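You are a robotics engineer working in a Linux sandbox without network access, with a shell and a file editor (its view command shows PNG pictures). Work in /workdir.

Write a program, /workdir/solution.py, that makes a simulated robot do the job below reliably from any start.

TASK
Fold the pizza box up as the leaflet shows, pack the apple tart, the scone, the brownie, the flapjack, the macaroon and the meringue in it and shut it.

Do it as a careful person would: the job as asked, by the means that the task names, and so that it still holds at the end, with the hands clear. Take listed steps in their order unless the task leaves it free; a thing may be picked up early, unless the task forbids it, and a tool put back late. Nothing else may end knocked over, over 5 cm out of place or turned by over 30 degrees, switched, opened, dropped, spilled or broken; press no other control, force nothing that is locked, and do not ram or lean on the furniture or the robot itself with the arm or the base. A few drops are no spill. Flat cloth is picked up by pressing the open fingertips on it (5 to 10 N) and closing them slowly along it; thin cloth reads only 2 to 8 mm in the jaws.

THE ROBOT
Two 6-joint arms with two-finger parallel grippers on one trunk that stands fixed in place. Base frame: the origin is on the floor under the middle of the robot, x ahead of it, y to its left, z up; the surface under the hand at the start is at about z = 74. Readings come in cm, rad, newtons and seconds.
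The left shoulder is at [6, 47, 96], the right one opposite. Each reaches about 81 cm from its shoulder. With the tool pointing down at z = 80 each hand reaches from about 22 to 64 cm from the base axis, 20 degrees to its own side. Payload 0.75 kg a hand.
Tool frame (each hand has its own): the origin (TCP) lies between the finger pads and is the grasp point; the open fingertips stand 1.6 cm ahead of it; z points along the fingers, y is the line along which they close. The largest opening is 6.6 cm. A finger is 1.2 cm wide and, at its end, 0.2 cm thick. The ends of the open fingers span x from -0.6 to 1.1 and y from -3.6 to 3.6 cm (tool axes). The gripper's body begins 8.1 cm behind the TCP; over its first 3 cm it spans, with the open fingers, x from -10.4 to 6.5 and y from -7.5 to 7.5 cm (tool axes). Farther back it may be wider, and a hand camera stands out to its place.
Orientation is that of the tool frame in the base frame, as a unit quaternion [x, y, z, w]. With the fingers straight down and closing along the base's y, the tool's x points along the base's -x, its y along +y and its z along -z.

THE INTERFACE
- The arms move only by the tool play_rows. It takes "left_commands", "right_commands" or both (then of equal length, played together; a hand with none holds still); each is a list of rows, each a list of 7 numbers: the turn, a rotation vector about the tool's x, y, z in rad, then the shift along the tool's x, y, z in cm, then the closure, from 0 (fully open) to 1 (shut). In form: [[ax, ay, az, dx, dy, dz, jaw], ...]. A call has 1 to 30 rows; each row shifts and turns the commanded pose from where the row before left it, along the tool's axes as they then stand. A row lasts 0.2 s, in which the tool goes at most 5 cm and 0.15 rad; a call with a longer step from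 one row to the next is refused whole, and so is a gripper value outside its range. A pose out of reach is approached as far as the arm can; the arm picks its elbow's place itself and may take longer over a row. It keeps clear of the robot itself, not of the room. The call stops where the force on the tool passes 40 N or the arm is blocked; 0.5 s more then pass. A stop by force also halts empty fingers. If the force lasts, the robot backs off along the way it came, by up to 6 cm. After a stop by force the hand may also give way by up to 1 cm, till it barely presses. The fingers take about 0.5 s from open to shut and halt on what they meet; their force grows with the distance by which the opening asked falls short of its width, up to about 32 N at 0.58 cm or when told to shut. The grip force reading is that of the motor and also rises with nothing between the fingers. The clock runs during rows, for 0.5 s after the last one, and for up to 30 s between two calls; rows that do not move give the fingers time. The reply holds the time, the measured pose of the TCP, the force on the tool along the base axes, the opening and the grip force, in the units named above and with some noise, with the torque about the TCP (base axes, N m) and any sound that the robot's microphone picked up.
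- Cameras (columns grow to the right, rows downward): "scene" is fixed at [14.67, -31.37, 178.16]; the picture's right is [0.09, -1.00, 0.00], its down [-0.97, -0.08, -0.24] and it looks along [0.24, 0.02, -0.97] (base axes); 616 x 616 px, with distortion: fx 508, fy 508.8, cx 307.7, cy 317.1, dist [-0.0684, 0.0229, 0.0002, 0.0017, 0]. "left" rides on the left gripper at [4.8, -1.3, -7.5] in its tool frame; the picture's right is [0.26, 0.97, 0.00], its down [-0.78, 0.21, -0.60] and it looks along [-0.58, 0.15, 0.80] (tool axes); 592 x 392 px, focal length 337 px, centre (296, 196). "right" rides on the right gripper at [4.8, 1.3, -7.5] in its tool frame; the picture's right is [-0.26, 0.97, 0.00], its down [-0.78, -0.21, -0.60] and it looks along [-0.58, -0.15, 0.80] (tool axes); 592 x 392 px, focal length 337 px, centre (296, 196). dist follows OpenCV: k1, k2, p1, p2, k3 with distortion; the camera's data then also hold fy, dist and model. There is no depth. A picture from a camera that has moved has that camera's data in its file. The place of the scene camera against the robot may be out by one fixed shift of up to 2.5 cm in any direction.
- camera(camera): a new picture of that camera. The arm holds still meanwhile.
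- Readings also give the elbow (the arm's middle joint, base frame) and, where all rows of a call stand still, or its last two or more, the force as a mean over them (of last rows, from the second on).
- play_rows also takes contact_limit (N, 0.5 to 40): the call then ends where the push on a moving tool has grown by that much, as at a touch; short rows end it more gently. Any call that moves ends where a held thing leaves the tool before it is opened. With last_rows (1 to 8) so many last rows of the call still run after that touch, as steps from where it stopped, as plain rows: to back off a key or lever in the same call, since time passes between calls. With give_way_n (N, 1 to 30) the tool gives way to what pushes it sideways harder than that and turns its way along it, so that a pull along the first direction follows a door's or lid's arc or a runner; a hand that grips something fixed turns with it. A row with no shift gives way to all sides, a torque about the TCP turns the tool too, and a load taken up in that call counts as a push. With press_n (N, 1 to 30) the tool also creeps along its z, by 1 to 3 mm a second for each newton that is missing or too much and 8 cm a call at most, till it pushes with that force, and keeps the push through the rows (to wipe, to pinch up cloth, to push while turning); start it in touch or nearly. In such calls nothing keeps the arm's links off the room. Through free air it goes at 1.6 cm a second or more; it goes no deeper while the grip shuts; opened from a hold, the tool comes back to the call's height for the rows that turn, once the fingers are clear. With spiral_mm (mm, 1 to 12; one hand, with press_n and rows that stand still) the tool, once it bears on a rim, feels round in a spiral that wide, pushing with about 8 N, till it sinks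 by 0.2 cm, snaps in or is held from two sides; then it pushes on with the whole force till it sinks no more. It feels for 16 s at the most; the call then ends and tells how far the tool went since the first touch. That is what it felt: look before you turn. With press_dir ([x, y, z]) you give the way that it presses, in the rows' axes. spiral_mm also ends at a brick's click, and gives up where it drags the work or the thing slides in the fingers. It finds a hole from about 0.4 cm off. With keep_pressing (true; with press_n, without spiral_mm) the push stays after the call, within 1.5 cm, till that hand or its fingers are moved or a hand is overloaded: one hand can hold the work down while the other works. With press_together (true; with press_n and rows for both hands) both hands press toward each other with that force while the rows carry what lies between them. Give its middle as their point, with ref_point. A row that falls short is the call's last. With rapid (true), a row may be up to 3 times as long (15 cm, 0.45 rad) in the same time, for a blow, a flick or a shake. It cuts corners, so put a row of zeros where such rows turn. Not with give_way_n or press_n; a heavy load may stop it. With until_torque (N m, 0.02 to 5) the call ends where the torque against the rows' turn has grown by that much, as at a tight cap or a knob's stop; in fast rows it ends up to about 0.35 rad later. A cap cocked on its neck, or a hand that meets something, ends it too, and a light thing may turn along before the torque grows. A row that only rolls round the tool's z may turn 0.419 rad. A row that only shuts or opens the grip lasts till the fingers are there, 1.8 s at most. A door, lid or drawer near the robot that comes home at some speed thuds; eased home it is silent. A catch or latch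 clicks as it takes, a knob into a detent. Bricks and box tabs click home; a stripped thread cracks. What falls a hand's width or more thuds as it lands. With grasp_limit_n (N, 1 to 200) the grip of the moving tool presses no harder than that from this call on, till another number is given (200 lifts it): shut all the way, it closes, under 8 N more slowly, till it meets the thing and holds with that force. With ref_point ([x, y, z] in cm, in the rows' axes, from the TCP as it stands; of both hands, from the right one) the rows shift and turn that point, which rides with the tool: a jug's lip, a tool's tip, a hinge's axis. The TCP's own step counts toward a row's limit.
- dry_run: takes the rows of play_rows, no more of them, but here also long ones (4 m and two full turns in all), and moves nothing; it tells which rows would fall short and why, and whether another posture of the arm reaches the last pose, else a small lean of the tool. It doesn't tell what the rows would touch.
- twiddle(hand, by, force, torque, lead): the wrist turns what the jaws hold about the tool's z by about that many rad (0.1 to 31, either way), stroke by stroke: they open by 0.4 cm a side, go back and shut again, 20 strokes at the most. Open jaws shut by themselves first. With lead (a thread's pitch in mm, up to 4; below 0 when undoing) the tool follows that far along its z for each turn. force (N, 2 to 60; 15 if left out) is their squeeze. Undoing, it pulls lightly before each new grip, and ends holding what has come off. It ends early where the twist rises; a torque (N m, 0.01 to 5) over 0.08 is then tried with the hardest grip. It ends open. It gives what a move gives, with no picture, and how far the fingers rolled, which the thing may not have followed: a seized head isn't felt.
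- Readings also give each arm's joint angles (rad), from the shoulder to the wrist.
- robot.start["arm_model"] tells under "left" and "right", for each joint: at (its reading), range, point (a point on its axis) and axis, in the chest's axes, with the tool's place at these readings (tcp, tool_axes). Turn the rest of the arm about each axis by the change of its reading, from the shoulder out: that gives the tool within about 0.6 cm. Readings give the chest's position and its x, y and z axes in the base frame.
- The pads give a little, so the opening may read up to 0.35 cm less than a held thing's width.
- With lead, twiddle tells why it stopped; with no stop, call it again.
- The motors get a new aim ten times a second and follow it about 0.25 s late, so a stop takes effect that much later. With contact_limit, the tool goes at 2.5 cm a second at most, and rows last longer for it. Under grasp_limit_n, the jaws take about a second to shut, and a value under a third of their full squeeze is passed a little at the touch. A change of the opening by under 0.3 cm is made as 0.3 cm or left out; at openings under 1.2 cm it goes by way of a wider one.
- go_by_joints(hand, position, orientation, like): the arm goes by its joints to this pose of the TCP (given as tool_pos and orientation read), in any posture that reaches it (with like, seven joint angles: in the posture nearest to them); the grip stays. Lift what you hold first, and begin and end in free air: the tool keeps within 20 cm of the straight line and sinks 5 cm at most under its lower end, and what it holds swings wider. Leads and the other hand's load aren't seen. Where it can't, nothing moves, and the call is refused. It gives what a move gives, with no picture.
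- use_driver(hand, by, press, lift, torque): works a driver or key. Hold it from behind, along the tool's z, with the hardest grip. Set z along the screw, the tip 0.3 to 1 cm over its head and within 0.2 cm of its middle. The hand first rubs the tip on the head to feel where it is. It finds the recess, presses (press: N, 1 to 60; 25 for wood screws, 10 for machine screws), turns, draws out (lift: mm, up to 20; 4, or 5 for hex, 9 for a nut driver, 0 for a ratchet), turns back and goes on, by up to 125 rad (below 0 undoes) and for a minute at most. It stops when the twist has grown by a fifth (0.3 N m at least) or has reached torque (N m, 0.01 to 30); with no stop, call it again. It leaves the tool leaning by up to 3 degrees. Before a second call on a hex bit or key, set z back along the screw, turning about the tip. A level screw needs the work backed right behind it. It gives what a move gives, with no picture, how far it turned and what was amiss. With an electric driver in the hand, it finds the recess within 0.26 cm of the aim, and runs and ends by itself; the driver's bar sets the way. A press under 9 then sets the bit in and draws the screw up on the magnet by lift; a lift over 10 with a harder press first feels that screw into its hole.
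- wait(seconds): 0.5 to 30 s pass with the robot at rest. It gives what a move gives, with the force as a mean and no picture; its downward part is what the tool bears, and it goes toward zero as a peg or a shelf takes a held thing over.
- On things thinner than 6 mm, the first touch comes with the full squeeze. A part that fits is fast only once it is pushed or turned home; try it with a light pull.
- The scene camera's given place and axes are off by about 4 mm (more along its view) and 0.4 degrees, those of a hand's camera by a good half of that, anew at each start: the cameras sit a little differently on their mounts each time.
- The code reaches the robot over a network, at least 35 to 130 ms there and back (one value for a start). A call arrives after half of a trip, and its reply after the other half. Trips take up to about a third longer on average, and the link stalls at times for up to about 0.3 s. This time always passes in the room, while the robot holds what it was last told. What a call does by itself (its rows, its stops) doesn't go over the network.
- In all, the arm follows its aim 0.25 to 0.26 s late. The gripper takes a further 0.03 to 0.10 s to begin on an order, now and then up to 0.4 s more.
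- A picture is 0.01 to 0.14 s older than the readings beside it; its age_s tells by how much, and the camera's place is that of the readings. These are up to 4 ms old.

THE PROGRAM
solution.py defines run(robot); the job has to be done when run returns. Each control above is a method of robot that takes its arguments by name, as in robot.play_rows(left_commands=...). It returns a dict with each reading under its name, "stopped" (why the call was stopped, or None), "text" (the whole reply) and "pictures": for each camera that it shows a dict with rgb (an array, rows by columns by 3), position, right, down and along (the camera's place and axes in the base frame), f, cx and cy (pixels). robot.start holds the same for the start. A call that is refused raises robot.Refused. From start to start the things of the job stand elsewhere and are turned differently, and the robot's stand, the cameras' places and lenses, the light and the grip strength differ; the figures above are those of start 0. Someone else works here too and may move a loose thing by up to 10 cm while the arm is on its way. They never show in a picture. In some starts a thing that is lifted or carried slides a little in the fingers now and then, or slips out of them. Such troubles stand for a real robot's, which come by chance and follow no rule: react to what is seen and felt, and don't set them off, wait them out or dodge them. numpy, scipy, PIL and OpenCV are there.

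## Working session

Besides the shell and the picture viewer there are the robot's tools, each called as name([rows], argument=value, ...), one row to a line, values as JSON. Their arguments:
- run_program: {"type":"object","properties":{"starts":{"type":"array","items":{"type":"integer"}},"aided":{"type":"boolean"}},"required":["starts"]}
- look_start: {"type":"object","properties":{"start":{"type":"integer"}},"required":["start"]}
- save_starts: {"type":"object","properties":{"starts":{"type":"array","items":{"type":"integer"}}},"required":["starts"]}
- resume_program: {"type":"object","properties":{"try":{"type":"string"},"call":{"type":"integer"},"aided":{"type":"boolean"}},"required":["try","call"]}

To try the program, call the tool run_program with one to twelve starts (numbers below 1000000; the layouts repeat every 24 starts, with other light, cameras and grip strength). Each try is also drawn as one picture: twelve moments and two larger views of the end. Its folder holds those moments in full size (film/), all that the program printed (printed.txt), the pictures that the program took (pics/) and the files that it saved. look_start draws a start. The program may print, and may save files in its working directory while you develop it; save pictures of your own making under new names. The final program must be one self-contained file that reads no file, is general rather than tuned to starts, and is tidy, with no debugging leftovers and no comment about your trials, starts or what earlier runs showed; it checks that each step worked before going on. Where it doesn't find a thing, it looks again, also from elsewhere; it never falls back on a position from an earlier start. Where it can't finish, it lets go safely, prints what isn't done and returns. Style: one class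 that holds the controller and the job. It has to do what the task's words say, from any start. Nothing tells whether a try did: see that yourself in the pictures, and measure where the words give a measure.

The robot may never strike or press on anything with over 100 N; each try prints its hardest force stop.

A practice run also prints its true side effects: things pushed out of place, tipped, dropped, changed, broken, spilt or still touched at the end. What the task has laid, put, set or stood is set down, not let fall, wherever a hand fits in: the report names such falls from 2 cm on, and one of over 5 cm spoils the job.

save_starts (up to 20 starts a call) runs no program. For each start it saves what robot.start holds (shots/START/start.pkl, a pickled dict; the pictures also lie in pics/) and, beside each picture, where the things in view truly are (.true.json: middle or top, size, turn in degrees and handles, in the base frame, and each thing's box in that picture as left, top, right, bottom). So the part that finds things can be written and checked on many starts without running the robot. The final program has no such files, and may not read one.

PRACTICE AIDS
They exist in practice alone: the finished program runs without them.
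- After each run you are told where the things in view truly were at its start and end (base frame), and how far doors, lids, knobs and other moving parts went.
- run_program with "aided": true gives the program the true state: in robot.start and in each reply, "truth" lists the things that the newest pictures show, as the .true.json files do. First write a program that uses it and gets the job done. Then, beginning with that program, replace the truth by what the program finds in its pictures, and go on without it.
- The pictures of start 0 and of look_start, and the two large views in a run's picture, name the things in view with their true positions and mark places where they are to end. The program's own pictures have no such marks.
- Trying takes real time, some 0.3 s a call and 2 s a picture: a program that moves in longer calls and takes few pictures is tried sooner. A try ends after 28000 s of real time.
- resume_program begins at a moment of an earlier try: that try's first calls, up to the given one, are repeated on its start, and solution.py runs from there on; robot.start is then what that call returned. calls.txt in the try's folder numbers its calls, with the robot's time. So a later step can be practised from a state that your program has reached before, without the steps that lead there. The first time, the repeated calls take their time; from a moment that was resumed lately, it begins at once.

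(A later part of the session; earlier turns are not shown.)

```bash
cd /workdir; wc -l src/*.py; cat build.py; cat tmp/e.py; cat src/a_head.py
```

```text
  335 src/a_head.py
  156 src/b_ctrl.py
  287 src/c_see.py
  432 src/d_fold.py
  138 src/dev.py
  219 src/e_pack.py
  156 src/f_lid.py
    4 src/run.py
 1727 total
"""build.py experiment.py [run_dir mark]"""
import sys,glob,base64,pickle
src=''.join(open(f).read() for f in sorted(glob.glob('/workdir/src/[a-z]_*.py')))
if sys.argv[1]=='final':
    src+=open('/workdir/src/run.py').read()
else:
    st=None
    if len(sys.argv)>2:
        raw=open(glob.glob(f'/workdir/runs/{sys.argv[2]}*/mark_{sys.argv[3]}.pkl')[0],'rb').read(); st=base64.b64encode(raw).decode()
        print('resume call',pickle.loads(raw)[0])
    src+=open('/workdir/src/dev.py').read()+f'STATE={st!r}\n'+open(sys.argv[1]).read()
open('/workdir/solution.py','w').write(src); compile(src,'solution.py','exec')
def run(robot):
    steps(make(robot),'take_bearings','fold_box','pack','shut_box')
"""Folds a pizza box from its flat blank, packs six pastries in it and shuts it."""
import itertools
import math
from typing import NamedTuple

import cv2
import numpy as np
from scipy import ndimage, optimize
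from scipy.spatial.transform import Rotation

TABLE = 74.0
CARD = 0.3
WALL_TOP = 0.67
OPEN = 6.6              # widest opening of the jaws
TIP = 1.6               # the fingertips stand this far ahead of the TCP
HANDS = ("left", "right")
X, Y, UP = np.eye(3)
NEAR = (0 * X, 2.5 * X, -2.5 * X, 2.5 * Y, -2.5 * Y)
WORK_PLACE = 42, -44, 180       # where the box is folded (x, y, yaw): all its creases are in the right arm's reach
LID_PLACE = 40, -9, 190         # where it is shut: both arms reach it
CELLS = [(x, y) for y in (4.4, -3.4) for x in (5.5, 0, -5.5)]       # the pastries' places in the box
# The way of the fingertip that rolls the inner wall in: how far it is past the front wall's crease and over the table,
# the opening, the hand's lean and the push.
ROLL_IN = ((1.3, 6.1, 4.6, 27, 0), (2.6, 5.75, 4.3, 27, 0), (3.8, 5.3, 4.1, 25, 1), (4.8, 4.7, 3.9, 22, 2),
           (5.2, 4.2, 3.8, 19, 2), (5.5, 3.7, 3.6, 16, 2), (5.7, 2.9, 3.3, 12, 2), (5.6, 2.1, 2.9, 6, 2),
           (4.9, 2.0, 2.2, -2, 0), (4.3, 2.0, 1.8, -8, 0))
DOWN = np.diag([-1.0, 1.0, -1.0])

UPPER_ARM, FOREARM, HAND, ELBOW_OFFSET = 30.594, 30.0, 19.97, 0.1974
JOINT_RANGE = np.array([[-3.054, 3.054], [-1.815, 1.222], [0.035, 3.107],
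                        [-3.054, 3.054], [-1.833, 2.199], [-3.054, 3.054]])
JOINT_LAG = np.array([1.5, 11.0, 7.0, 3.0, 3.0, 3.5]) * 1e-3    # rad by which friction holds each joint back
JOINT_GIVE = np.array([11.0, 3.2, 5.2, 12.0, 5.5, 15.0]) * 1e-3  # rad by which each yields to 1 N m
FLANGE = np.array([[0.0, 0, 1], [0, 1, 0], [-1, 0, 0]])
# How far an arm may be from its model: the joints' zeros, the shoulder's place and tilt, the camera's place and turn.
ARM_DOUBT = np.array([0.02] * 3 + [0.06] * 3 + [0.7, 0.7, 0.3] + [0.006] * 2 + [0.15] * 3 + [0.004] * 3)


def vec(*values):
    return np.array(values, float)


def unit(v):
    return v / np.linalg.norm(v)


def sind(degrees):
    return math.sin(math.radians(degrees))


def cosd(degrees):
    return math.cos(math.radians(degrees))


def spin(rotation_vector):
    return cv2.Rodrigues(np.asarray(rotation_vector, float))[0]


def turn(axis, degrees):
    return spin(axis * math.radians(degrees))


def rotvec(matrix):
    return Rotation.from_matrix(matrix).as_rotvec()


def wrap(degrees, period=360):
    return (degrees + period / 2) % period - period / 2


def heading(v):
    return math.degrees(math.atan2(v[1], v[0]))


def mirror(hand):
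    return 1 if hand == "right" else -1


def shoulder(hand):
    return vec(6, -47 * mirror(hand), 96)


def forward_kinematics(q, hand):
    m, pitch = mirror(hand), q[1] + q[2] - math.pi / 2
    waist = spin(UP * m * q[0])
    wrist = shoulder(hand) + waist @ vec(UPPER_ARM * math.sin(q[1] + ELBOW_OFFSET) + FOREARM * math.cos(pitch), 0,
                                         UPPER_ARM * math.cos(q[1] + ELBOW_OFFSET) - FOREARM * math.sin(pitch))
    axes = waist @ spin(Y * pitch) @ spin(X * m * q[3]) @ spin(Y * q[4]) @ spin(X * m * q[5]) @ FLANGE
    return wrist + HAND * axes[:, 2], axes


def inverse_kinematics(place, axes, hand, near=None):
    """Joint angles for a tool pose, nearest to `near`; None where the wrist is out of reach."""
    m, wrist = mirror(hand), place - HAND * axes[:, 2] - shoulder(hand)
    waist, radius, span = math.atan2(wrist[1], wrist[0]), math.hypot(*wrist[:2]), np.linalg.norm(wrist)
    if not 2 < span < UPPER_ARM + FOREARM - 1e-3:
        return None
    lean = math.atan2(radius, wrist[2]) - math.acos((UPPER_ARM ** 2 + span ** 2 - FOREARM ** 2) / (2 * UPPER_ARM * span))
    pitch = math.atan2(UPPER_ARM * math.cos(lean) - wrist[2], radius - UPPER_ARM * math.sin(lean))
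    rest = (spin(UP * waist) @ spin(Y * pitch)).T @ axes @ FLANGE.T
    q = vec(m * waist, lean - ELBOW_OFFSET, pitch - lean + ELBOW_OFFSET + math.pi / 2,
            m * math.atan2(rest[1, 0], -rest[2, 0]), math.acos(np.clip(rest[0, 0], -1, 1)),
            m * math.atan2(rest[0, 1], rest[0, 2]))
    if near is None:
        return q
    postures = [q, q * vec(1, 1, 1, 1, -1, 1) + vec(0, 0, 0, math.pi, 0, math.pi)]
    for posture in postures:
        posture[[3, 5]] += 2 * math.pi * np.round((near - posture)[[3, 5]] / (2 * math.pi))
    return min(postures, key=lambda posture: np.abs(posture - near).sum())


def true_pose(q, hand, errors):
    """Where the tool is at these joint readings on an arm with these errors."""
    (place, axes), tilt = forward_kinematics(q + errors[:6], hand), spin(vec(*errors[9:11], 0))
    return shoulder(hand) + errors[6:9] + tilt @ (place - shoulder(hand)), tilt @ axes


def joint_margin(q):
    return -1.0 if q is None else float(np.minimum(q - JOINT_RANGE[:, 0], JOINT_RANGE[:, 1] - q).min())


def gravity_sag(q):
    """How far the shoulder and the elbow come to rest below their command."""
    pitch = q[1] + q[2] - math.pi / 2
    from_elbow = FOREARM * math.cos(pitch) + 10 * math.cos(pitch + q[4])
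    return vec(0, 4.5e-4 * (UPPER_ARM * math.sin(q[1] + ELBOW_OFFSET) + from_elbow), 2e-4 * from_elbow, 0, 0, 0)


def joint_strain(q, hand, push):
    """How far the joints yield when the fingertips push with this force (N)."""
    def work(angles):
        place, axes = forward_kinematics(angles, hand)
        return (place + TIP * axes[:, 2]) @ push / 100

    if not push.any():
        return np.zeros(6)
    return JOINT_GIVE * vec(*((work(q + 1e-4 * one) - work(q)) / 1e-4 for one in np.eye(6)))


PARKED = {"left": (vec(32, 35, 100), DOWN), "right": (vec(24, -76, 104), turn(UP, -60) @ DOWN)}


def aim(place, axes, opening=None, push=0.0):
    """A waypoint: the pose of the TCP, the opening (None keeps it) and the fingertips' push (a number: downward)."""
    return place, axes, opening, -UP * push if np.isscalar(push) else push


class Panel(NamedTuple):
    """A part of the flat blank, in the box's frame: x to its right side, y toward the lid."""
    parent: str
    crease: tuple       # a point on the crease by which it hangs on its parent
    out: float          # the heading from that crease across the panel
    outline: tuple

    @property
    def width(self):
        return float(((np.array(self.outline) - self.crease) @ vec(cosd(self.out), sind(self.out))).max())


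def across(parent, *half):
    """A panel that spans the blank's middle line, from the right half of its outline."""
    return Panel(parent, (0, half[0][1]), math.copysign(90, half[-1][1] - half[0][1]),
                 (*half, *((-x, y) for x, y in half[::-1])))


def pair(name, parent, crease, out, *outline):
    """A panel of the right half and its mirror image."""
    return {f"{side} {name}": Panel(parent.format(side), (sign * crease[0], crease[1]), 90 + sign * (out - 90),
                                    tuple((sign * x, y) for x, y in outline)) for side, sign in (("right", 1), ("left", -1))}


PANELS = {
    "base": across(None, (9.65, -10.17), (9.65, 10.16)),
    **pair("side", "base", (9.65, 0), 0, (9.65, -9.82), (14.65, -9.82), (14.65, 9.82), (9.65, 9.82)),
    **pair("front ear", "{} side", (9.65, -9.82), -90, (9.95, -9.82), (14.5, -9.82), (14.5, -13.9), (13.4, -15.85), (9.95, -15.85)),
    **pair("back ear", "{} side", (9.65, 9.82), 90, (9.95, 9.82), (14.5, 9.82), (14.5, 13.65), (13.4, 15.6), (9.95, 15.6)),
    "front wall": across("base", (9.8, -10.17), (9.8, -15.17)),
    "wall top": across("front wall", (9.4, -15.17), (9.4, -15.84)),
    "inner wall": across("wall top", (9.35, -15.84), (9.2, -20.7)),
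    **pair("tab", "inner wall", (5.3, -20.7), -90, (3.6, -20.7), (7.1, -20.7), (6.9, -21.0), (3.8, -21.0)),
    "back wall": across("base", (9.7, 10.16), (9.7, 15.23)),
    "lid": across("back wall", (9.24, 15.23), (9.24, 34.6)),
    **pair("wing", "lid", (9.24, 26.5), 0,
           (9.24, 15.7), (10.1, 16.0), (11.15, 16.8), (12.35, 18.3), (13.4, 20.35), (13.4, 32.2), (9.24, 33.8)),
    "flap": across("lid", (8.7, 34.6), (7.6, 38.68)),
}
SIDES, FRONT = ("right side", "left side"), ("front wall", "wall top", "inner wall")


def panel_frames(angles):
    """For each panel the turn and the shift that take it from the flat blank to its folded place."""
    frames = {"base": (np.eye(3), np.zeros(3))}
    for name, (parent, crease, out, _) in list(PANELS.items())[1:]:
        hinge, fold = vec(*crease, CARD / 2), turn(vec(sind(out), -cosd(out), 0), angles[name])
        axes, shift = frames[parent]
        frames[name] = axes @ fold, shift + axes @ (hinge - fold @ hinge)
    return frames


def hanging_on(creases):
    """For each panel, whether it moves with one of these creases."""
    moves = {None: False}
    for name, panel in PANELS.items():
        moves[name] = name in creases or moves[panel.parent]
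    return np.array([moves[name] for name in PANELS])


def panel_edges(outline):
    """The start, the end and the outward normal of each edge of an outline."""
    corners = np.array([(*corner, 0) for corner in outline], float)
    ends = np.roll(corners, -1, axis=0)
    normals = np.cross(ends - corners, UP) / np.linalg.norm(ends - corners, axis=1, keepdims=True)
    return corners, ends, normals * np.sign(np.sum(normals * (corners - corners.mean(0)), axis=1, keepdims=True))


def rim_points(spacing=0.5):
    """Points along the edges of all panels: the panel's number, the place and the outward normal of each."""
    points = [(number, start + (end - start) * part, normal) for number, panel in enumerate(PANELS.values())
              for start, end, normal in zip(*panel_edges(panel.outline))
              for count in [math.ceil(np.linalg.norm(end - start) / spacing)] for part in (np.arange(count) + 0.5) / count]
    return tuple(np.array(column) for column in zip(*points))


EDGES = {name: panel_edges(panel.outline) for name, panel in PANELS.items()}
RIM_PANEL, RIM_PLACE, RIM_NORMAL = rim_points()


def pinhole(picture):
    """The picture without its lens's distortion, as the logarithm of each colour."""
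    f, centre = picture["f"], vec(picture["cx"], picture["cy"])
    rgb = np.ascontiguousarray(picture["rgb"], np.float32)
    if "dist" in picture:
        lens, plain = (np.array([[f, 0, centre[0]], [0, fy, centre[1]], [0, 0, 1]]) for fy in (picture["fy"], f))
        rgb = cv2.undistort(rgb, lens, np.array(picture["dist"], float), None, plain)
    axes = Rotation.from_matrix(np.column_stack([picture[name] for name in ("right", "down", "along")])).as_matrix()
    return View(np.log(cv2.GaussianBlur(rgb, (0, 0), 0.8) + 6), np.array(picture["position"], float), axes, f, centre)


class View(NamedTuple):
    colours: np.ndarray
    place: np.ndarray
    axes: np.ndarray
    f: float
    centre: np.ndarray

    def pixels(self, points):
        local = (points - self.place) @ self.axes
        return self.centre + self.f * local[..., :2] / np.maximum(local[..., 2:], 0.5)

    def rays(self, pixels):
        rays = np.concatenate([(pixels - self.centre) / self.f, np.ones_like(pixels[..., :1])], axis=-1) @ self.axes.T
        return rays / np.linalg.norm(rays, axis=-1, keepdims=True)

    def seen_from(self, axes, origin):
        """The same view with the camera's place given in another frame."""
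        return self._replace(place=(self.place - origin) @ axes, axes=axes.T @ self.axes)


class Fit(NamedTuple):
    """The box as one picture shows it, and the edge points that were found: on the box, in the picture, and their normals."""
    pose: tuple
    angles: dict
    quality: float
    points: np.ndarray
    pixels: np.ndarray
    normals: np.ndarray


def sample(image, pixels):
    pixels = pixels.astype(np.float32)
    return cv2.remap(image, pixels[..., 0], pixels[..., 1], cv2.INTER_LINEAR, borderValue=[math.nan] * 4)


class Kind(NamedTuple):
    """A pastry's shape and its colour: the logarithms of its brightness, red / green and green / blue against the table's."""
    round: bool
    length: float
    width: float
    rim_height: float
    colour: tuple


KINDS = {
    "apple tart": Kind(True, 4.3, 4.3, 1.6, (-0.6, 0.66, 0.54)),
    "scone": Kind(True, 4.3, 4.3, 1.8, (0.05, 0.33, 0.6)),
    "brownie": Kind(False, 4.0, 4.0, 2.0, (-0.6, 0.4, 0.2)),
    "flapjack": Kind(False, 5.2, 3.0, 1.8, (0.15, 0.2, 0.66)),
    "macaroon": Kind(True, 4.3, 4.3, 1.0, (0.45, 0.03, 0.14)),
    "meringue": Kind(True, 4.3, 4.3, 1.0, (0.35, 0.15, 0.0)),
}


class Pastry(NamedTuple):
    kind: Kind
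    spot: np.ndarray
    yaw: float = 0.0
    score: float = 0.0

    def rim(self):
        """Points round the pastry, from its middle, each with the heading of its outward normal."""
        _, length, width = self.kind[:3]
        if self.kind.round:
            return [(turn(UP, out) @ X * width / 2, out) for out in range(0, 360, 15)]
        return [(turn(UP, self.yaw + out) @ vec(deep / 2, wide * part, 0), self.yaw + out) for part in np.linspace(-0.38, 0.38, 6)
                for out, deep, wide in ((0, length, width), (90, width, length), (180, length, width), (270, width, length))]

    def distance(self, point):
        """How far a point lies from the pastry's rim, seen from above."""
        local = np.abs(turn(UP, -self.yaw) @ (point - self.spot))[:2]
        if self.kind.round:
            return float(np.linalg.norm(local)) - self.kind.width / 2
        return float(np.linalg.norm(np.maximum(local - (self.kind.length / 2, self.kind.width / 2), 0)))


class Grasp(NamedTuple):
    cost: float
    hand: str
    jaw: float          # the heading along which the jaws close
    tilt: float
    width: float


class Unfinished(Exception):
    """A step of the job could not be done."""


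class PizzaBoxJob:

    def __init__(self, robot):
        self.robot = robot
        self.clicks = 0
        self.centre, self.yaw, self.angles = vec(45, -30, TABLE), 0.0, dict.fromkeys(PANELS, 0.0)
        self.scene_pose = {}                    # the scene camera's place and axes, once they are measured
        self.loose, self.packed = {}, {}        # the pastries on the table, and the places of those in the box
        self.start_arms()
```

```bash
cd /workdir; cat src/b_ctrl.py
```

```text
    # ---------------------------------------------------------------- the arms

    def start_arms(self):
        self.reading = self.robot.start
        self.closure = dict.fromkeys(HANDS, 0.0)
        self.errors = {hand: np.zeros(len(ARM_DOUBT)) for hand in HANDS}
        self.drag = {hand: np.zeros(6) for hand in HANDS}       # which way each joint last moved
        self.goal, self.command, self.was, self.mount = {}, {}, {}, {}
        for hand in HANDS:
            place, axes = self.read_pose(hand)
            self.mount[hand] = pinhole(self.reading["pictures"][hand]).seen_from(axes, place)
            self.was[hand] = self.joints(hand)
            self.rebase(hand)

    def read_pose(self, hand):
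        return (np.array(self.reading[hand + "_tool_pos"], float),
                Rotation.from_quat(self.reading[hand + "_orientation"]).as_matrix())

    def joints(self, hand="right"):
        listed = np.delete(np.array(self.reading[hand + "_joint angles"], float), 2)
        exact = inverse_kinematics(*self.read_pose(hand), hand, listed)
        return listed if exact is None or np.abs(exact - listed).max() > 0.03 else exact

    def pose(self, hand="right"):
        return true_pose(self.joints(hand), hand, self.errors[hand])

    def fingertip(self, finger, hand="right"):
        place, axes = self.pose(hand)
        return place + axes @ vec(0, finger * self.opening(hand) / 2, TIP)

    def opening(self, hand="right"):
        return self.reading[hand + "_opening"]

    def force(self, hand="right"):
        return np.array(self.reading.get(hand + "_mean force", self.reading[hand + "_wrist_force"]), float)

    def posture(self, place, axes, hand="right", near=None):
        """The joint readings at which the tool truly has this pose, or None."""
        errors = self.errors[hand]
        tilt = spin(vec(*errors[9:11], 0))
        q = inverse_kinematics(shoulder(hand) + (place - shoulder(hand) - errors[6:9]) @ tilt, tilt.T @ axes, hand,
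                               None if near is None else near + errors[:6])
        return None if q is None else q - errors[:6]

    def solve(self, place, axes, hand, near=None):
        q = self.posture(place, axes, hand, near)
        if q is None:
            raise Unfinished("a place is out of the arm's reach")
        return q

    def strain(self, q, hand, push):
        return joint_strain(q + self.errors[hand][:6], hand, push)

    def command_for(self, q, hand):
        """The pose to command so that the soft joints come to rest at q."""
        return forward_kinematics(q - gravity_sag(q) + JOINT_LAG * self.drag[hand], hand)

    def rebase(self, hand):
        """Takes a free hand's measured pose as the start of its next move."""
        q = self.joints(hand)
        told = inverse_kinematics(*self.command[hand], hand, q) if hand in self.command else None
        if told is not None:
            stood = np.abs(q - self.was[hand]) < 0.006
            self.drag[hand] = np.where(stood, np.clip((told + gravity_sag(q) - q) / JOINT_LAG, -1, 1), self.drag[hand])
        self.goal[hand] = (*self.pose(hand), np.zeros(3))
        self.command[hand] = self.command_for(q, hand)

    def feel(self, hand="right"):
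        """Takes a pressing hand's measured pose and push as the start of its next move.

        Returns by how much the joints' command lies beyond what these two explain."""
        q, push = self.joints(hand), -self.force(hand)
        self.goal[hand] = (*self.pose(hand), push)
        told = inverse_kinematics(*self.command[hand], hand, q)
        return np.zeros(6) if told is None else told - q - self.strain(q, hand, push)

    def move(self, *waypoints, hand="right", step=3.0, swing=6.5, loaded=False, bias=None, **options):
        """Goes through the waypoints by at most step cm and swing degrees a row; tells whether nothing stopped it.

        A loaded hand goes on from where it was told to be, a free one from where it is."""
        if not loaded:
            self.rebase(hand)
        (place, axes, push), sent, closure = self.goal[hand], self.command[hand], self.closure[hand]
        self.was[hand] = self.joints(hand)
        q = self.solve(place, axes, hand, self.was[hand])
        strained = q + self.strain(q, hand, push)
        rows, states = [], []
        for to_place, to_axes, opening, to_push in waypoints:
            to_closure = closure if opening is None else float(np.clip(1 - opening / OPEN, 0, 1))
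            twist = rotvec(axes.T @ to_axes)
            count = math.ceil(max(np.linalg.norm(to_place - place) / step, math.degrees(np.linalg.norm(twist)) / swing,
                                  np.linalg.norm(to_push - push) / 8, 0.5) - 1e-6)
            for part in np.arange(1, count + 1) / count:
                goal = place + (to_place - place) * part, axes @ spin(twist * part), push + (to_push - push) * part
                q, before = self.solve(*goal[:2], hand, q), strained
                strained = q + self.strain(q, hand, goal[2])
                self.drag[hand] = np.clip(self.drag[hand] + (strained - before) / 0.003, -1, 1)
                command = self.command_for(strained, hand) if bias is None else forward_kinematics(strained + bias, hand)
                jaw = closure + (to_closure - closure) * part
                roll, way = rotvec(sent[1].T @ command[1]), command[0] - sent[0]
                pieces = math.ceil(max(np.linalg.norm(roll) / 0.148, np.linalg.norm(way) / 4.9, 1))
                for _ in range(pieces):
                    rows.append([float(v) for v in (*(roll / pieces), *(sent[1].T @ way / pieces), jaw)])
                    sent = sent[0] + way / pieces, sent[1] @ spin(roll / pieces)
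                    states.append((goal, sent, jaw, self.drag[hand]))
            place, axes, push, closure = to_place, to_axes, to_push, to_closure
        for first in range(0, len(rows), 30):
            batch = rows[first:first + 30]
            self.reading = self.robot.play_rows(**{hand + "_commands": batch}, **options)
            self.goal[hand], self.command[hand], self.closure[hand], self.drag[hand] = states[first + len(batch) - 1]
            self.clicks += self.reading["text"].count("click")
            if self.reading["stopped"] or "out of reach" in self.reading["text"]:
                self.goal[hand], self.command[hand] = (*self.pose(hand), np.zeros(3)), self.read_pose(hand)
                self.drag[hand] = np.clip(gravity_sag(self.joints(hand)) / JOINT_LAG, -1, 1)
                if self.closure[hand] < 1:
                    self.closure[hand] = float(np.clip(1 - self.opening(hand) / OPEN, 0, 1))
                return False
        return True

    def settle(self, place, axes, hand="right", opening=None, within=0.15, **options):
        """Goes to a pose in free air and corrects what the joints fall short by."""
        for _ in range(3):
            self.move(aim(place, axes, opening), hand=hand, **options)
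            if (np.linalg.norm(self.fingertip(0, hand) - place - TIP * axes[:, 2]) < within
                    and np.linalg.norm(rotvec(self.pose(hand)[1].T @ axes)) < 0.015):
                return

    def shift(self, by, hand="right", opening=None, **options):
        place, axes = self.goal[hand][:2] if options.get("loaded") else self.pose(hand)
        return self.move(aim(place + by, axes, opening), hand=hand, **options)

    def grip(self, opening, hand="right", **options):
        place, axes, push = self.goal[hand]
        return self.move(aim(place, axes, opening, push), hand=hand, loaded=True, **options)

    def pause(self, seconds):
        self.reading = self.robot.wait(seconds=seconds)

    def travel(self, place, axes, hand="right", opening=None, floor=9.5):
        """Goes to a pose through the air, by the joints, with the TCP at least floor cm over the table."""
        now, now_axes = self.pose(hand)
        start, end = (vec(*p[:2], max(p[2], TABLE + floor)) for p in (now, place))
        first, last = self.solve(start, now_axes, hand, self.joints(hand)), self.solve(end, axes, hand)
        way = [aim(start, now_axes)] if start[2] > now[2] + 0.1 else []
        count = math.ceil(max(np.abs(last - first).max() / 0.11, np.linalg.norm(end - start) / 3.5, 1))
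        for part in np.arange(1, count + 1) / count:
            on_way, way_axes = true_pose(first + (last - first) * part, hand, self.errors[hand])
            on_way[2] = max(on_way[2], TABLE + floor)
            way.append(aim(on_way, way_axes, opening))
        return self.move(*way, aim(place, axes, opening), hand=hand, step=4.0, swing=7.5)

    def park(self, hand):
        """Takes a hand out of the other one's way and out of the scene camera's view of the work."""
        if np.linalg.norm(self.pose(hand)[0] - PARKED[hand][0]) > 3:
            self.travel(*PARKED[hand], hand, floor=max(16, self.headroom()))
```

```bash
cd /workdir; cat src/c_see.py
```

```text
    # ---------------------------------------------------------------- seeing the box

    def at(self, x, y, z=0.0):
        return self.centre + turn(UP, self.yaw) @ vec(x, y, z)

    def on_box(self, point):
        return (point - self.centre) @ turn(UP, self.yaw)

    def camera_pose(self, q, hand, errors):
        (place, axes), mount = true_pose(q, hand, errors), self.mount[hand]
        return {"place": place + axes @ (mount.place + errors[11:14]), "axes": axes @ spin(errors[14:]) @ mount.axes}

    def view(self, camera):
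        view = pinhole(self.robot.camera(camera=camera)["pictures"][camera])
        if camera == "scene":
            return self.without_arms(view._replace(**self.scene_pose))
        return view._replace(**self.camera_pose(self.joints(camera), camera, self.errors[camera]))

    def without_arms(self, view):
        """The picture with what the arms hide left out."""
        hidden = np.zeros(view.colours.shape[:2], np.uint8)
        for hand in HANDS:
            place, axes = self.pose(hand)
            balls = np.array([(*shoulder(hand), 8), (*self.reading[hand + "_elbow"], 6.5), (*place - HAND * axes[:, 2], 5),
                              (*place - 10 * axes[:, 2], 8), (*place, 4.5)])
            for ball in np.linspace(balls[:-1], balls[1:], 8).reshape(-1, 4):
                radius = ball[3] * view.f / ((ball[:3] - view.place) @ view.axes[:, 2])
                cv2.circle(hidden, view.pixels(ball[:3]).astype(int).tolist(), int(radius), 1, -1)
        view.colours[hidden > 0] = math.nan
        return view

    def view_of(self, focus, axes, hand, height):
        """A picture of a point, taken with the hand's axes as given and the fingertips this high; None if out of reach."""
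        sight = axes @ unit(vec(-0.4, -0.1 * mirror(hand), 0.9))
        camera = axes @ self.mount[hand].place
        place = focus - camera - sight * (TABLE + height + TIP + camera[2] - focus[2]) / -sight[2]
        q = self.posture(place, axes, hand)
        if joint_margin(q) < 0.12 or q[2] < 0.35 or q[4] < 0.2 or place[0] < 26:
            return None
        self.travel(place, axes, hand, opening=OPEN, floor=min(height, self.headroom()))
        self.pause(0.5)
        return self.view(hand)

    def headroom(self):
        """The height over the table at which the TCP passes over the box."""
        frames = panel_frames(self.angles)
        return max(9.5, self.folded(frames, np.arange(len(RIM_PANEL)), RIM_PLACE)[:, 2].max() + 4)

    def card_distance(self, view, frames, pixels):
        """How far from the camera the rays through these pixels meet the folded card."""
        rays, nearest = view.rays(pixels), np.full(len(pixels), np.inf)
        for name, (axes, shift) in frames.items():
            start, way, (corners, _, normals) = (view.place - shift) @ axes, rays @ axes, EDGES[name]
            for face in (0, CARD):
                distance = (face - start[2]) / np.where(np.abs(way[:, 2]) < 1e-6, 1e-6, way[:, 2])
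                inside = ((start + way * distance[:, None]) @ normals.T <= np.sum(corners * normals, axis=1)).all(axis=1)
                nearest = np.where(inside & (distance > 0), np.minimum(nearest, distance), nearest)
        return nearest

    def folded(self, frames, which, points, shifted=True):
        axes, shifts = (np.array(part)[RIM_PANEL[which]] for part in zip(*frames.values()))
        return np.einsum("nij,nj->ni", axes, points) + shifts * shifted

    def outline(self, view, angles):
        """The rim points that show as edges: their numbers, flat places, pixels and normals, and which have the table behind them."""
        frames, every = panel_frames(angles), np.arange(len(RIM_PANEL))
        places = self.folded(frames, every, RIM_PLACE)
        pixels = view.pixels(places)
        along, outward, face = (view.pixels(places + self.folded(frames, every, way, False)) - pixels for way in
                                (0.1 * np.cross(RIM_NORMAL, UP), 0.1 * RIM_NORMAL, np.tile(CARD * UP, (len(every), 1))))
        normals = along[:, ::-1] * (1, -1) / (np.linalg.norm(along, axis=1, keepdims=True) + 1e-9)
        normals *= np.where(np.sum(normals * outward, axis=1, keepdims=True) < 0, -1, 1)
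        upper = np.sum(normals * face, axis=1, keepdims=True) > 0
        pixels, distance = pixels + upper * face, np.linalg.norm(places - view.place, axis=1)
        size = vec(*view.colours.shape[1::-1])
        which = np.flatnonzero((np.abs(pixels - size / 2) < size / 2 - 4).all(axis=1))
        step = normals[which] * view.f / distance[which, None]
        before, behind, beyond = (self.card_distance(view, frames, pixels[which] + step * cm) - distance[which]
                                  for cm in (-0.06, 0.1, 0.45))
        shown = (before > -1) & (behind > 1.2) & (beyond > 1.2)
        which = which[shown]
        return (which, RIM_PLACE[which] + upper[which] * CARD * UP, pixels[which], normals[which],
                np.isinf(behind[shown]) & np.isinf(beyond[shown]))

    def edge_layers(self, view):
        """How yellow and how bright each pixel is; what the black fingers hide is left out."""
        red, green, blue = np.moveaxis(view.colours, -1, 0)
        layers = np.dstack([1.7 * green - blue - 0.7 * red, (red + green) / 2])
        dark = ((red < np.nanpercentile(red, 85) - 1.05) & (layers[..., 0] < np.nanpercentile(layers[..., 0], 85))).astype(np.uint8)
        fingers = cv2.dilate(cv2.morphologyEx(dark, cv2.MORPH_OPEN, np.ones((9, 9), np.uint8)), np.ones((9, 9), np.uint8))
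        layers[fingers > 0] = math.nan
        return layers

    def edge_strength(self, layers, pixels, normals, on_table, reach):
        """How much of an edge there is at each whole pixel from -reach to reach along the normals."""
        steps = np.arange(-reach - 2, reach + 3)[None, :, None]
        profile = np.mean([sample(layers, (pixels + side * normals[:, ::-1] * (1, -1))[:, None] + steps * normals[:, None])
                           for side in (-2, 0, 2)], axis=0)
        drop = (profile[:, :-4] + profile[:, 1:-3] - profile[:, 3:-1] - profile[:, 4:]) / 2
        return np.where(on_table[:, None], drop[..., 0] / 0.15, np.abs(drop[..., 1]) / 0.3)

    def fit_box(self, view, pivot, pose, angles, free, doubt, reaches, unknown=()):
        """Moves the box and the free creases till the model's edges lie on those of the picture.

        pose is the box's (axes, origin); it tips about the pivot. doubt is how far off the pose (cm, degrees) and each
        free crease may be. Panels that hang on an unknown crease are left out."""
        layers, change = self.edge_layers(view), np.zeros(len(doubt))

        def changed(by):
            tip = spin(np.radians(vec(*by[3:5], 0)))
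            return ((tip @ turn(UP, by[5]) @ pose[0], pivot + tip @ (pose[1] + by[:3] - pivot)),
                    {**angles, **{name: angles[name] + more for name, more in zip(free, by[6:])}})

        def offsets(by):
            to_pose, to_angles = changed(by)
            moved = view.seen_from(*to_pose).pixels(self.folded(panel_frames(to_angles), which, places))
            return np.sum((moved - pixels) * normals, axis=1)

        for reach in reaches:
            now_pose, now_angles = changed(change)
            which, places, pixels, normals, on_table = self.outline(view.seen_from(*now_pose), now_angles)
            if len(which) < 20:
                return Fit(pose, angles, 0.0, *np.zeros((3, 0)))
            strength = self.edge_strength(layers, pixels, normals, on_table, reach)
            clear = np.isfinite(strength[:, reach]) & ~hanging_on(unknown)[RIM_PANEL[which]]
            strength = np.nan_to_num(strength)
            best = np.argmax(strength[:, 1:-1] * (1 - 0.4 * np.linspace(-1, 1, 2 * reach - 1) ** 2), axis=1) + 1
            before, peak, after = (strength[np.arange(len(best)), best + side] for side in (-1, 0, 1))
            found = best - reach + np.clip((after - before) / np.maximum(4 * peak - 2 * before - 2 * after, 1e-3), -1, 1)
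            weight = np.clip((peak - 0.25) / 0.35, 0, 1) * clear * np.where(on_table | (reach < 10), 1, 0.1)
            here = offsets(change)
            slopes = np.column_stack([(offsets(change + 0.01 * one) - here) / 0.01 for one in np.eye(len(doubt))])
            step = np.zeros(len(doubt))
            for scale in np.geomspace(reach, max(reach / 6, 0.8), 6):
                robust = weight / (1 + ((found - here - slopes @ step) / scale) ** 2) / (4 * scale ** 2 + 4)
                step = np.linalg.solve(slopes.T @ (slopes * robust[:, None]) + np.diag(doubt ** -2.0),
                                       slopes.T @ (robust * (found - here)) - change / doubt ** 2)
            change += step
        matched = clear & (peak > 0.35) & (np.abs(found - here - slopes @ step) < 1.6)
        self._debug = pixels, normals, on_table, clear, matched, found - here - slopes @ step, which
        pose, angles = changed(change)
        return Fit(pose, angles, np.sum(matched & on_table) / (np.sum(clear & on_table) + 12),
                   self.folded(panel_frames(angles), which, places)[matched],
                   (pixels + found[:, None] * normals)[matched], normals[matched])

    def agreement(self, view, layers, angles):
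        """How well the picture bears out the edges that the box would show with these crease angles."""
        _, _, pixels, normals, on_table = self.outline(view, angles)
        strength = self.edge_strength(layers, pixels, normals, on_table, 3) * (1 - np.linspace(-0.7, 0.7, 7) ** 2)
        return float(np.nansum(np.clip(strength.max(axis=1), 0, 0.8) - 0.3))

    def read_box(self, view, focus, free):
        """The box's exact pose, and the angles of the free creases within their ranges, from a picture of a hand's camera."""
        layers, angles, doubt = self.edge_layers(view), self.angles, vec(0.25, 0.25, 0.08, 0.15, 0.15, 0.6, *[5] * len(free))
        pose = self.fit_box(view, focus, (turn(UP, self.yaw), self.centre), angles, [], doubt[:6], (10, 6, 4), free).pose
        for name, (least, most) in [*free.items()] * min(len(free), 2):
            tries = [{**angles, name: angle} for angle in np.arange(least, most + 1, 3.0)]
            angles = max(tries, key=lambda one: self.agreement(view.seen_from(*pose), layers, one))
        return self.fit_box(view, focus, pose, angles, list(free), doubt, (6, 4, 4))

    def look(self, x, y, facing, free=(), height=17, slant=np.eye(3)):
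        """Measures the box anew, looking at its point (x, y) along the heading facing (in its own frame) or from elsewhere."""
        missed, located = 0, self.closure["left"] == 1
        for lean, more, higher in itertools.product((0, 15, 30), (0, 180, 45, -45, 90, -90), (0, 6)):
            if not located:
                located = self.find_box(unknown=free, park=missed > 1)
            focus, ahead = self.at(x, y), turn(UP, self.yaw + facing + more) @ X
            axes = turn(np.cross(unit(focus - shoulder("right")), UP), lean) @ slant @ turn(UP, heading(ahead)) @ DOWN
            view = self.view_of(focus - 4 * ahead, axes, "right", height + higher)
            if view is None:
                continue
            fit = self.read_box(view, focus, dict(free))
            if self.accept(view, fit, focus, free, missed):
                return self.adopt(fit)
            missed, located = missed + 1, self.closure["left"] == 1
            if missed > 7:
                break
        raise Unfinished("the box could not be made out")

    def accept(self, view, fit, focus, free, missed):
        return fit.quality > 0.55 - 0.04 * missed

    def search_box(self, view, angles, unknown, radius, turned):
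        """Finds the box in a picture of the scene camera, within radius cm and turned degrees of where it was."""
        cell, half = 0.5, 84
        steps = np.arange(-round(radius / cell) - half, round(radius / cell) + half + 1) * cell
        ground = self.centre + np.stack([*np.meshgrid(steps, steps, indexing="ij"), np.zeros((len(steps),) * 2)], axis=-1)
        yellow = sample(self.edge_layers(view)[..., 0], view.pixels(ground))
        table = np.nanpercentile(yellow[np.abs(ground[..., 0] - 48) < 24], 30)
        card = np.nan_to_num(np.clip((yellow - table) / 0.2, 0, 1), nan=0.3)
        seen = view.seen_from(turn(UP, self.yaw), self.centre)
        which, _, pixels, normals, on_table = self.outline(seen, angles)
        used = on_table & ~hanging_on(unknown)[RIM_PANEL[which]]
        rays = [seen.rays((pixels + side * normals * seen.f / np.linalg.norm(seen.place))[used]) for side in (-0.8, 0.8)]
        inside, outside = (seen.place - way * seen.place[2] / way[:, 2:] for way in rays)
        found = []
        for yaw in self.yaw + np.arange(-turned, turned + 1, 3):
            pattern = np.zeros((2 * half + 1, 2 * half + 1), np.float32)
            for points, sign in ((inside, 1), (outside, -1)):
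                cells = np.clip(np.round((points @ turn(UP, yaw).T)[:, :2] / cell).astype(int), -half, half) + half
                np.add.at(pattern, tuple(cells.T), sign)
            scores = cv2.matchTemplate(card, pattern, cv2.TM_CCORR)
            found.append((scores.max(), yaw, *ground[half:, half:][np.unravel_index(scores.argmax(), scores.shape)]))
        _, yaw, *centre = max(found)
        doubt = vec(1, 1, 0.01 if self.scene_pose else 1, 0.02, 0.02, 3)
        return self.fit_box(view, vec(*centre), (turn(UP, yaw), vec(*centre)), angles, [], doubt, (8, 5, 4), unknown)

    def adopt(self, fit):
        self.centre, self.yaw, self.angles = vec(*fit.pose[1][:2], TABLE), heading(fit.pose[0][:, 0]), fit.angles

    def find_box(self, guesses=({},), unknown=(), park=True):
        """Looks for the box with the scene camera, in whichever of the guessed shapes fits best; returns the picture and the fit.

        Panels that hang on an unknown crease are left out. Where the box is not made out, the arms go out of the way."""
        for attempt in range(0 if not park else 1 if self.scene_pose else 2, 5):
            for hand in HANDS if attempt else ():
                self.park(hand)
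            view, bounds = self.view("scene"), ((5, 12), (13, 45), (40, 180))[min(attempt, 2)]
            fits = (self.search_box(view, {**self.angles, **guess}, unknown, *bounds) for guess in guesses)
            fit = max(fits, key=lambda fit: self.agreement(view.seen_from(*fit.pose), self.edge_layers(view), fit.angles))
            if self.located(view, fit, unknown, attempt):
                self.adopt(fit)
                return view, fit
        raise Unfinished("the box was not found")

    def located(self, view, fit, unknown, attempt):
        return fit.quality > (0.55, 0.4, 0.4, 0.33, 0.28)[attempt] and len(fit.points) > 50

    def sight_box(self, view, hand, count):
        """The box's edges in the picture of an arm that has been measured by only so many others."""
        doubt = vec(1.5, 1.5, 0.7, 4, 4, 5) / min(1 + count, 3)
        return max((self.fit_box(view, self.fingertip(0, hand), (turn(UP, self.yaw), self.centre + off), self.angles, [], doubt,
                                 (40, 24, 12, 6, 4, 4)) for off in ([0 * X] if count else NEAR)), key=lambda fit: fit.quality)

    def calibrate(self, hand, wanted, foci, sight):
        """Learns how far an arm and its camera are from their readings, from pictures of known things at these foci."""
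        sightings, missed = [], 0

        def misfit(unknown):
            errors, (x, y, yaw) = unknown[:-3] * ARM_DOUBT, unknown[-3:]
            pose = turn(UP, self.yaw + yaw), self.centre + vec(x, y, 0)
            gaps = [np.sum((self.mount[hand]._replace(**self.camera_pose(q, hand, errors)).seen_from(*pose).pixels(fit.points)
                            - fit.pixels) * fit.normals, axis=1) for q, fit in sightings]
            return np.concatenate([*(np.arcsinh(gap) / 2 for gap in gaps), unknown[:-3], unknown[-3:] / (2 if hand == "right" else 0.01)])

        for number in range(600):
            focus = self.at(*foci[number % len(foci)])
            roll = heading(focus - shoulder(hand)) + wrap(137.5 * number, 250)
            lean = turn(turn(UP, 97 * number) @ X, (0, 25, 12)[number % 3])
            view = self.view_of(focus, lean @ turn(UP, roll) @ DOWN, hand, (24, 15, 20, 13)[number % 4] if sightings else 26)
            if view is None:
                continue
            fit = sight(view, hand, len(sightings))
            self.tell(f"calibrate {number} quality {fit.quality:.2f} n {len(fit.points)}", hand)
            if fit.quality < 0.55:
                missed += 1
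                if missed > 10:
                    break
                if missed % 3 == 0 and hand == "right":
                    self.find_box()
                    sightings = []
                continue
            sightings.append((self.joints(hand), fit))
            unknown = np.concatenate([self.errors[hand] / ARM_DOUBT, np.zeros(3)])
            unknown = optimize.least_squares(misfit, unknown).x
            self.errors[hand] = unknown[:-3] * ARM_DOUBT
            self.centre, self.yaw = self.centre + vec(*unknown[-3:-1], 0), self.yaw + unknown[-1]
            if len(sightings) == wanted:
                return
        if len(sightings) < 3:
            raise Unfinished(f"the {hand} hand's camera made out too little")

    def take_bearings(self):
        """Finds the flat blank and measures the right arm and the scene camera against it, while it lies still."""
        self.find_box()
        for _ in range(4):
            before = self.centre, self.yaw
            self.calibrate("right", 8, ((0, 12), (0, -14), (8, 14), (-8, -12), (8, -12), (-8, 14), (0, 30)), self.sight_box)
            centre, yaw = self.centre, self.yaw
            view, fit = self.find_box()
            if np.linalg.norm(self.centre - before[0]) < 0.3 and abs(wrap(self.yaw - before[1])) < 0.6:
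                seen = view.seen_from(*fit.pose)
                self.scene_pose = {"place": centre + turn(UP, yaw) @ seen.place, "axes": turn(UP, yaw) @ seen.axes}
                self.centre, self.yaw = centre, yaw
                return
        raise Unfinished("the blank does not lie still")
```

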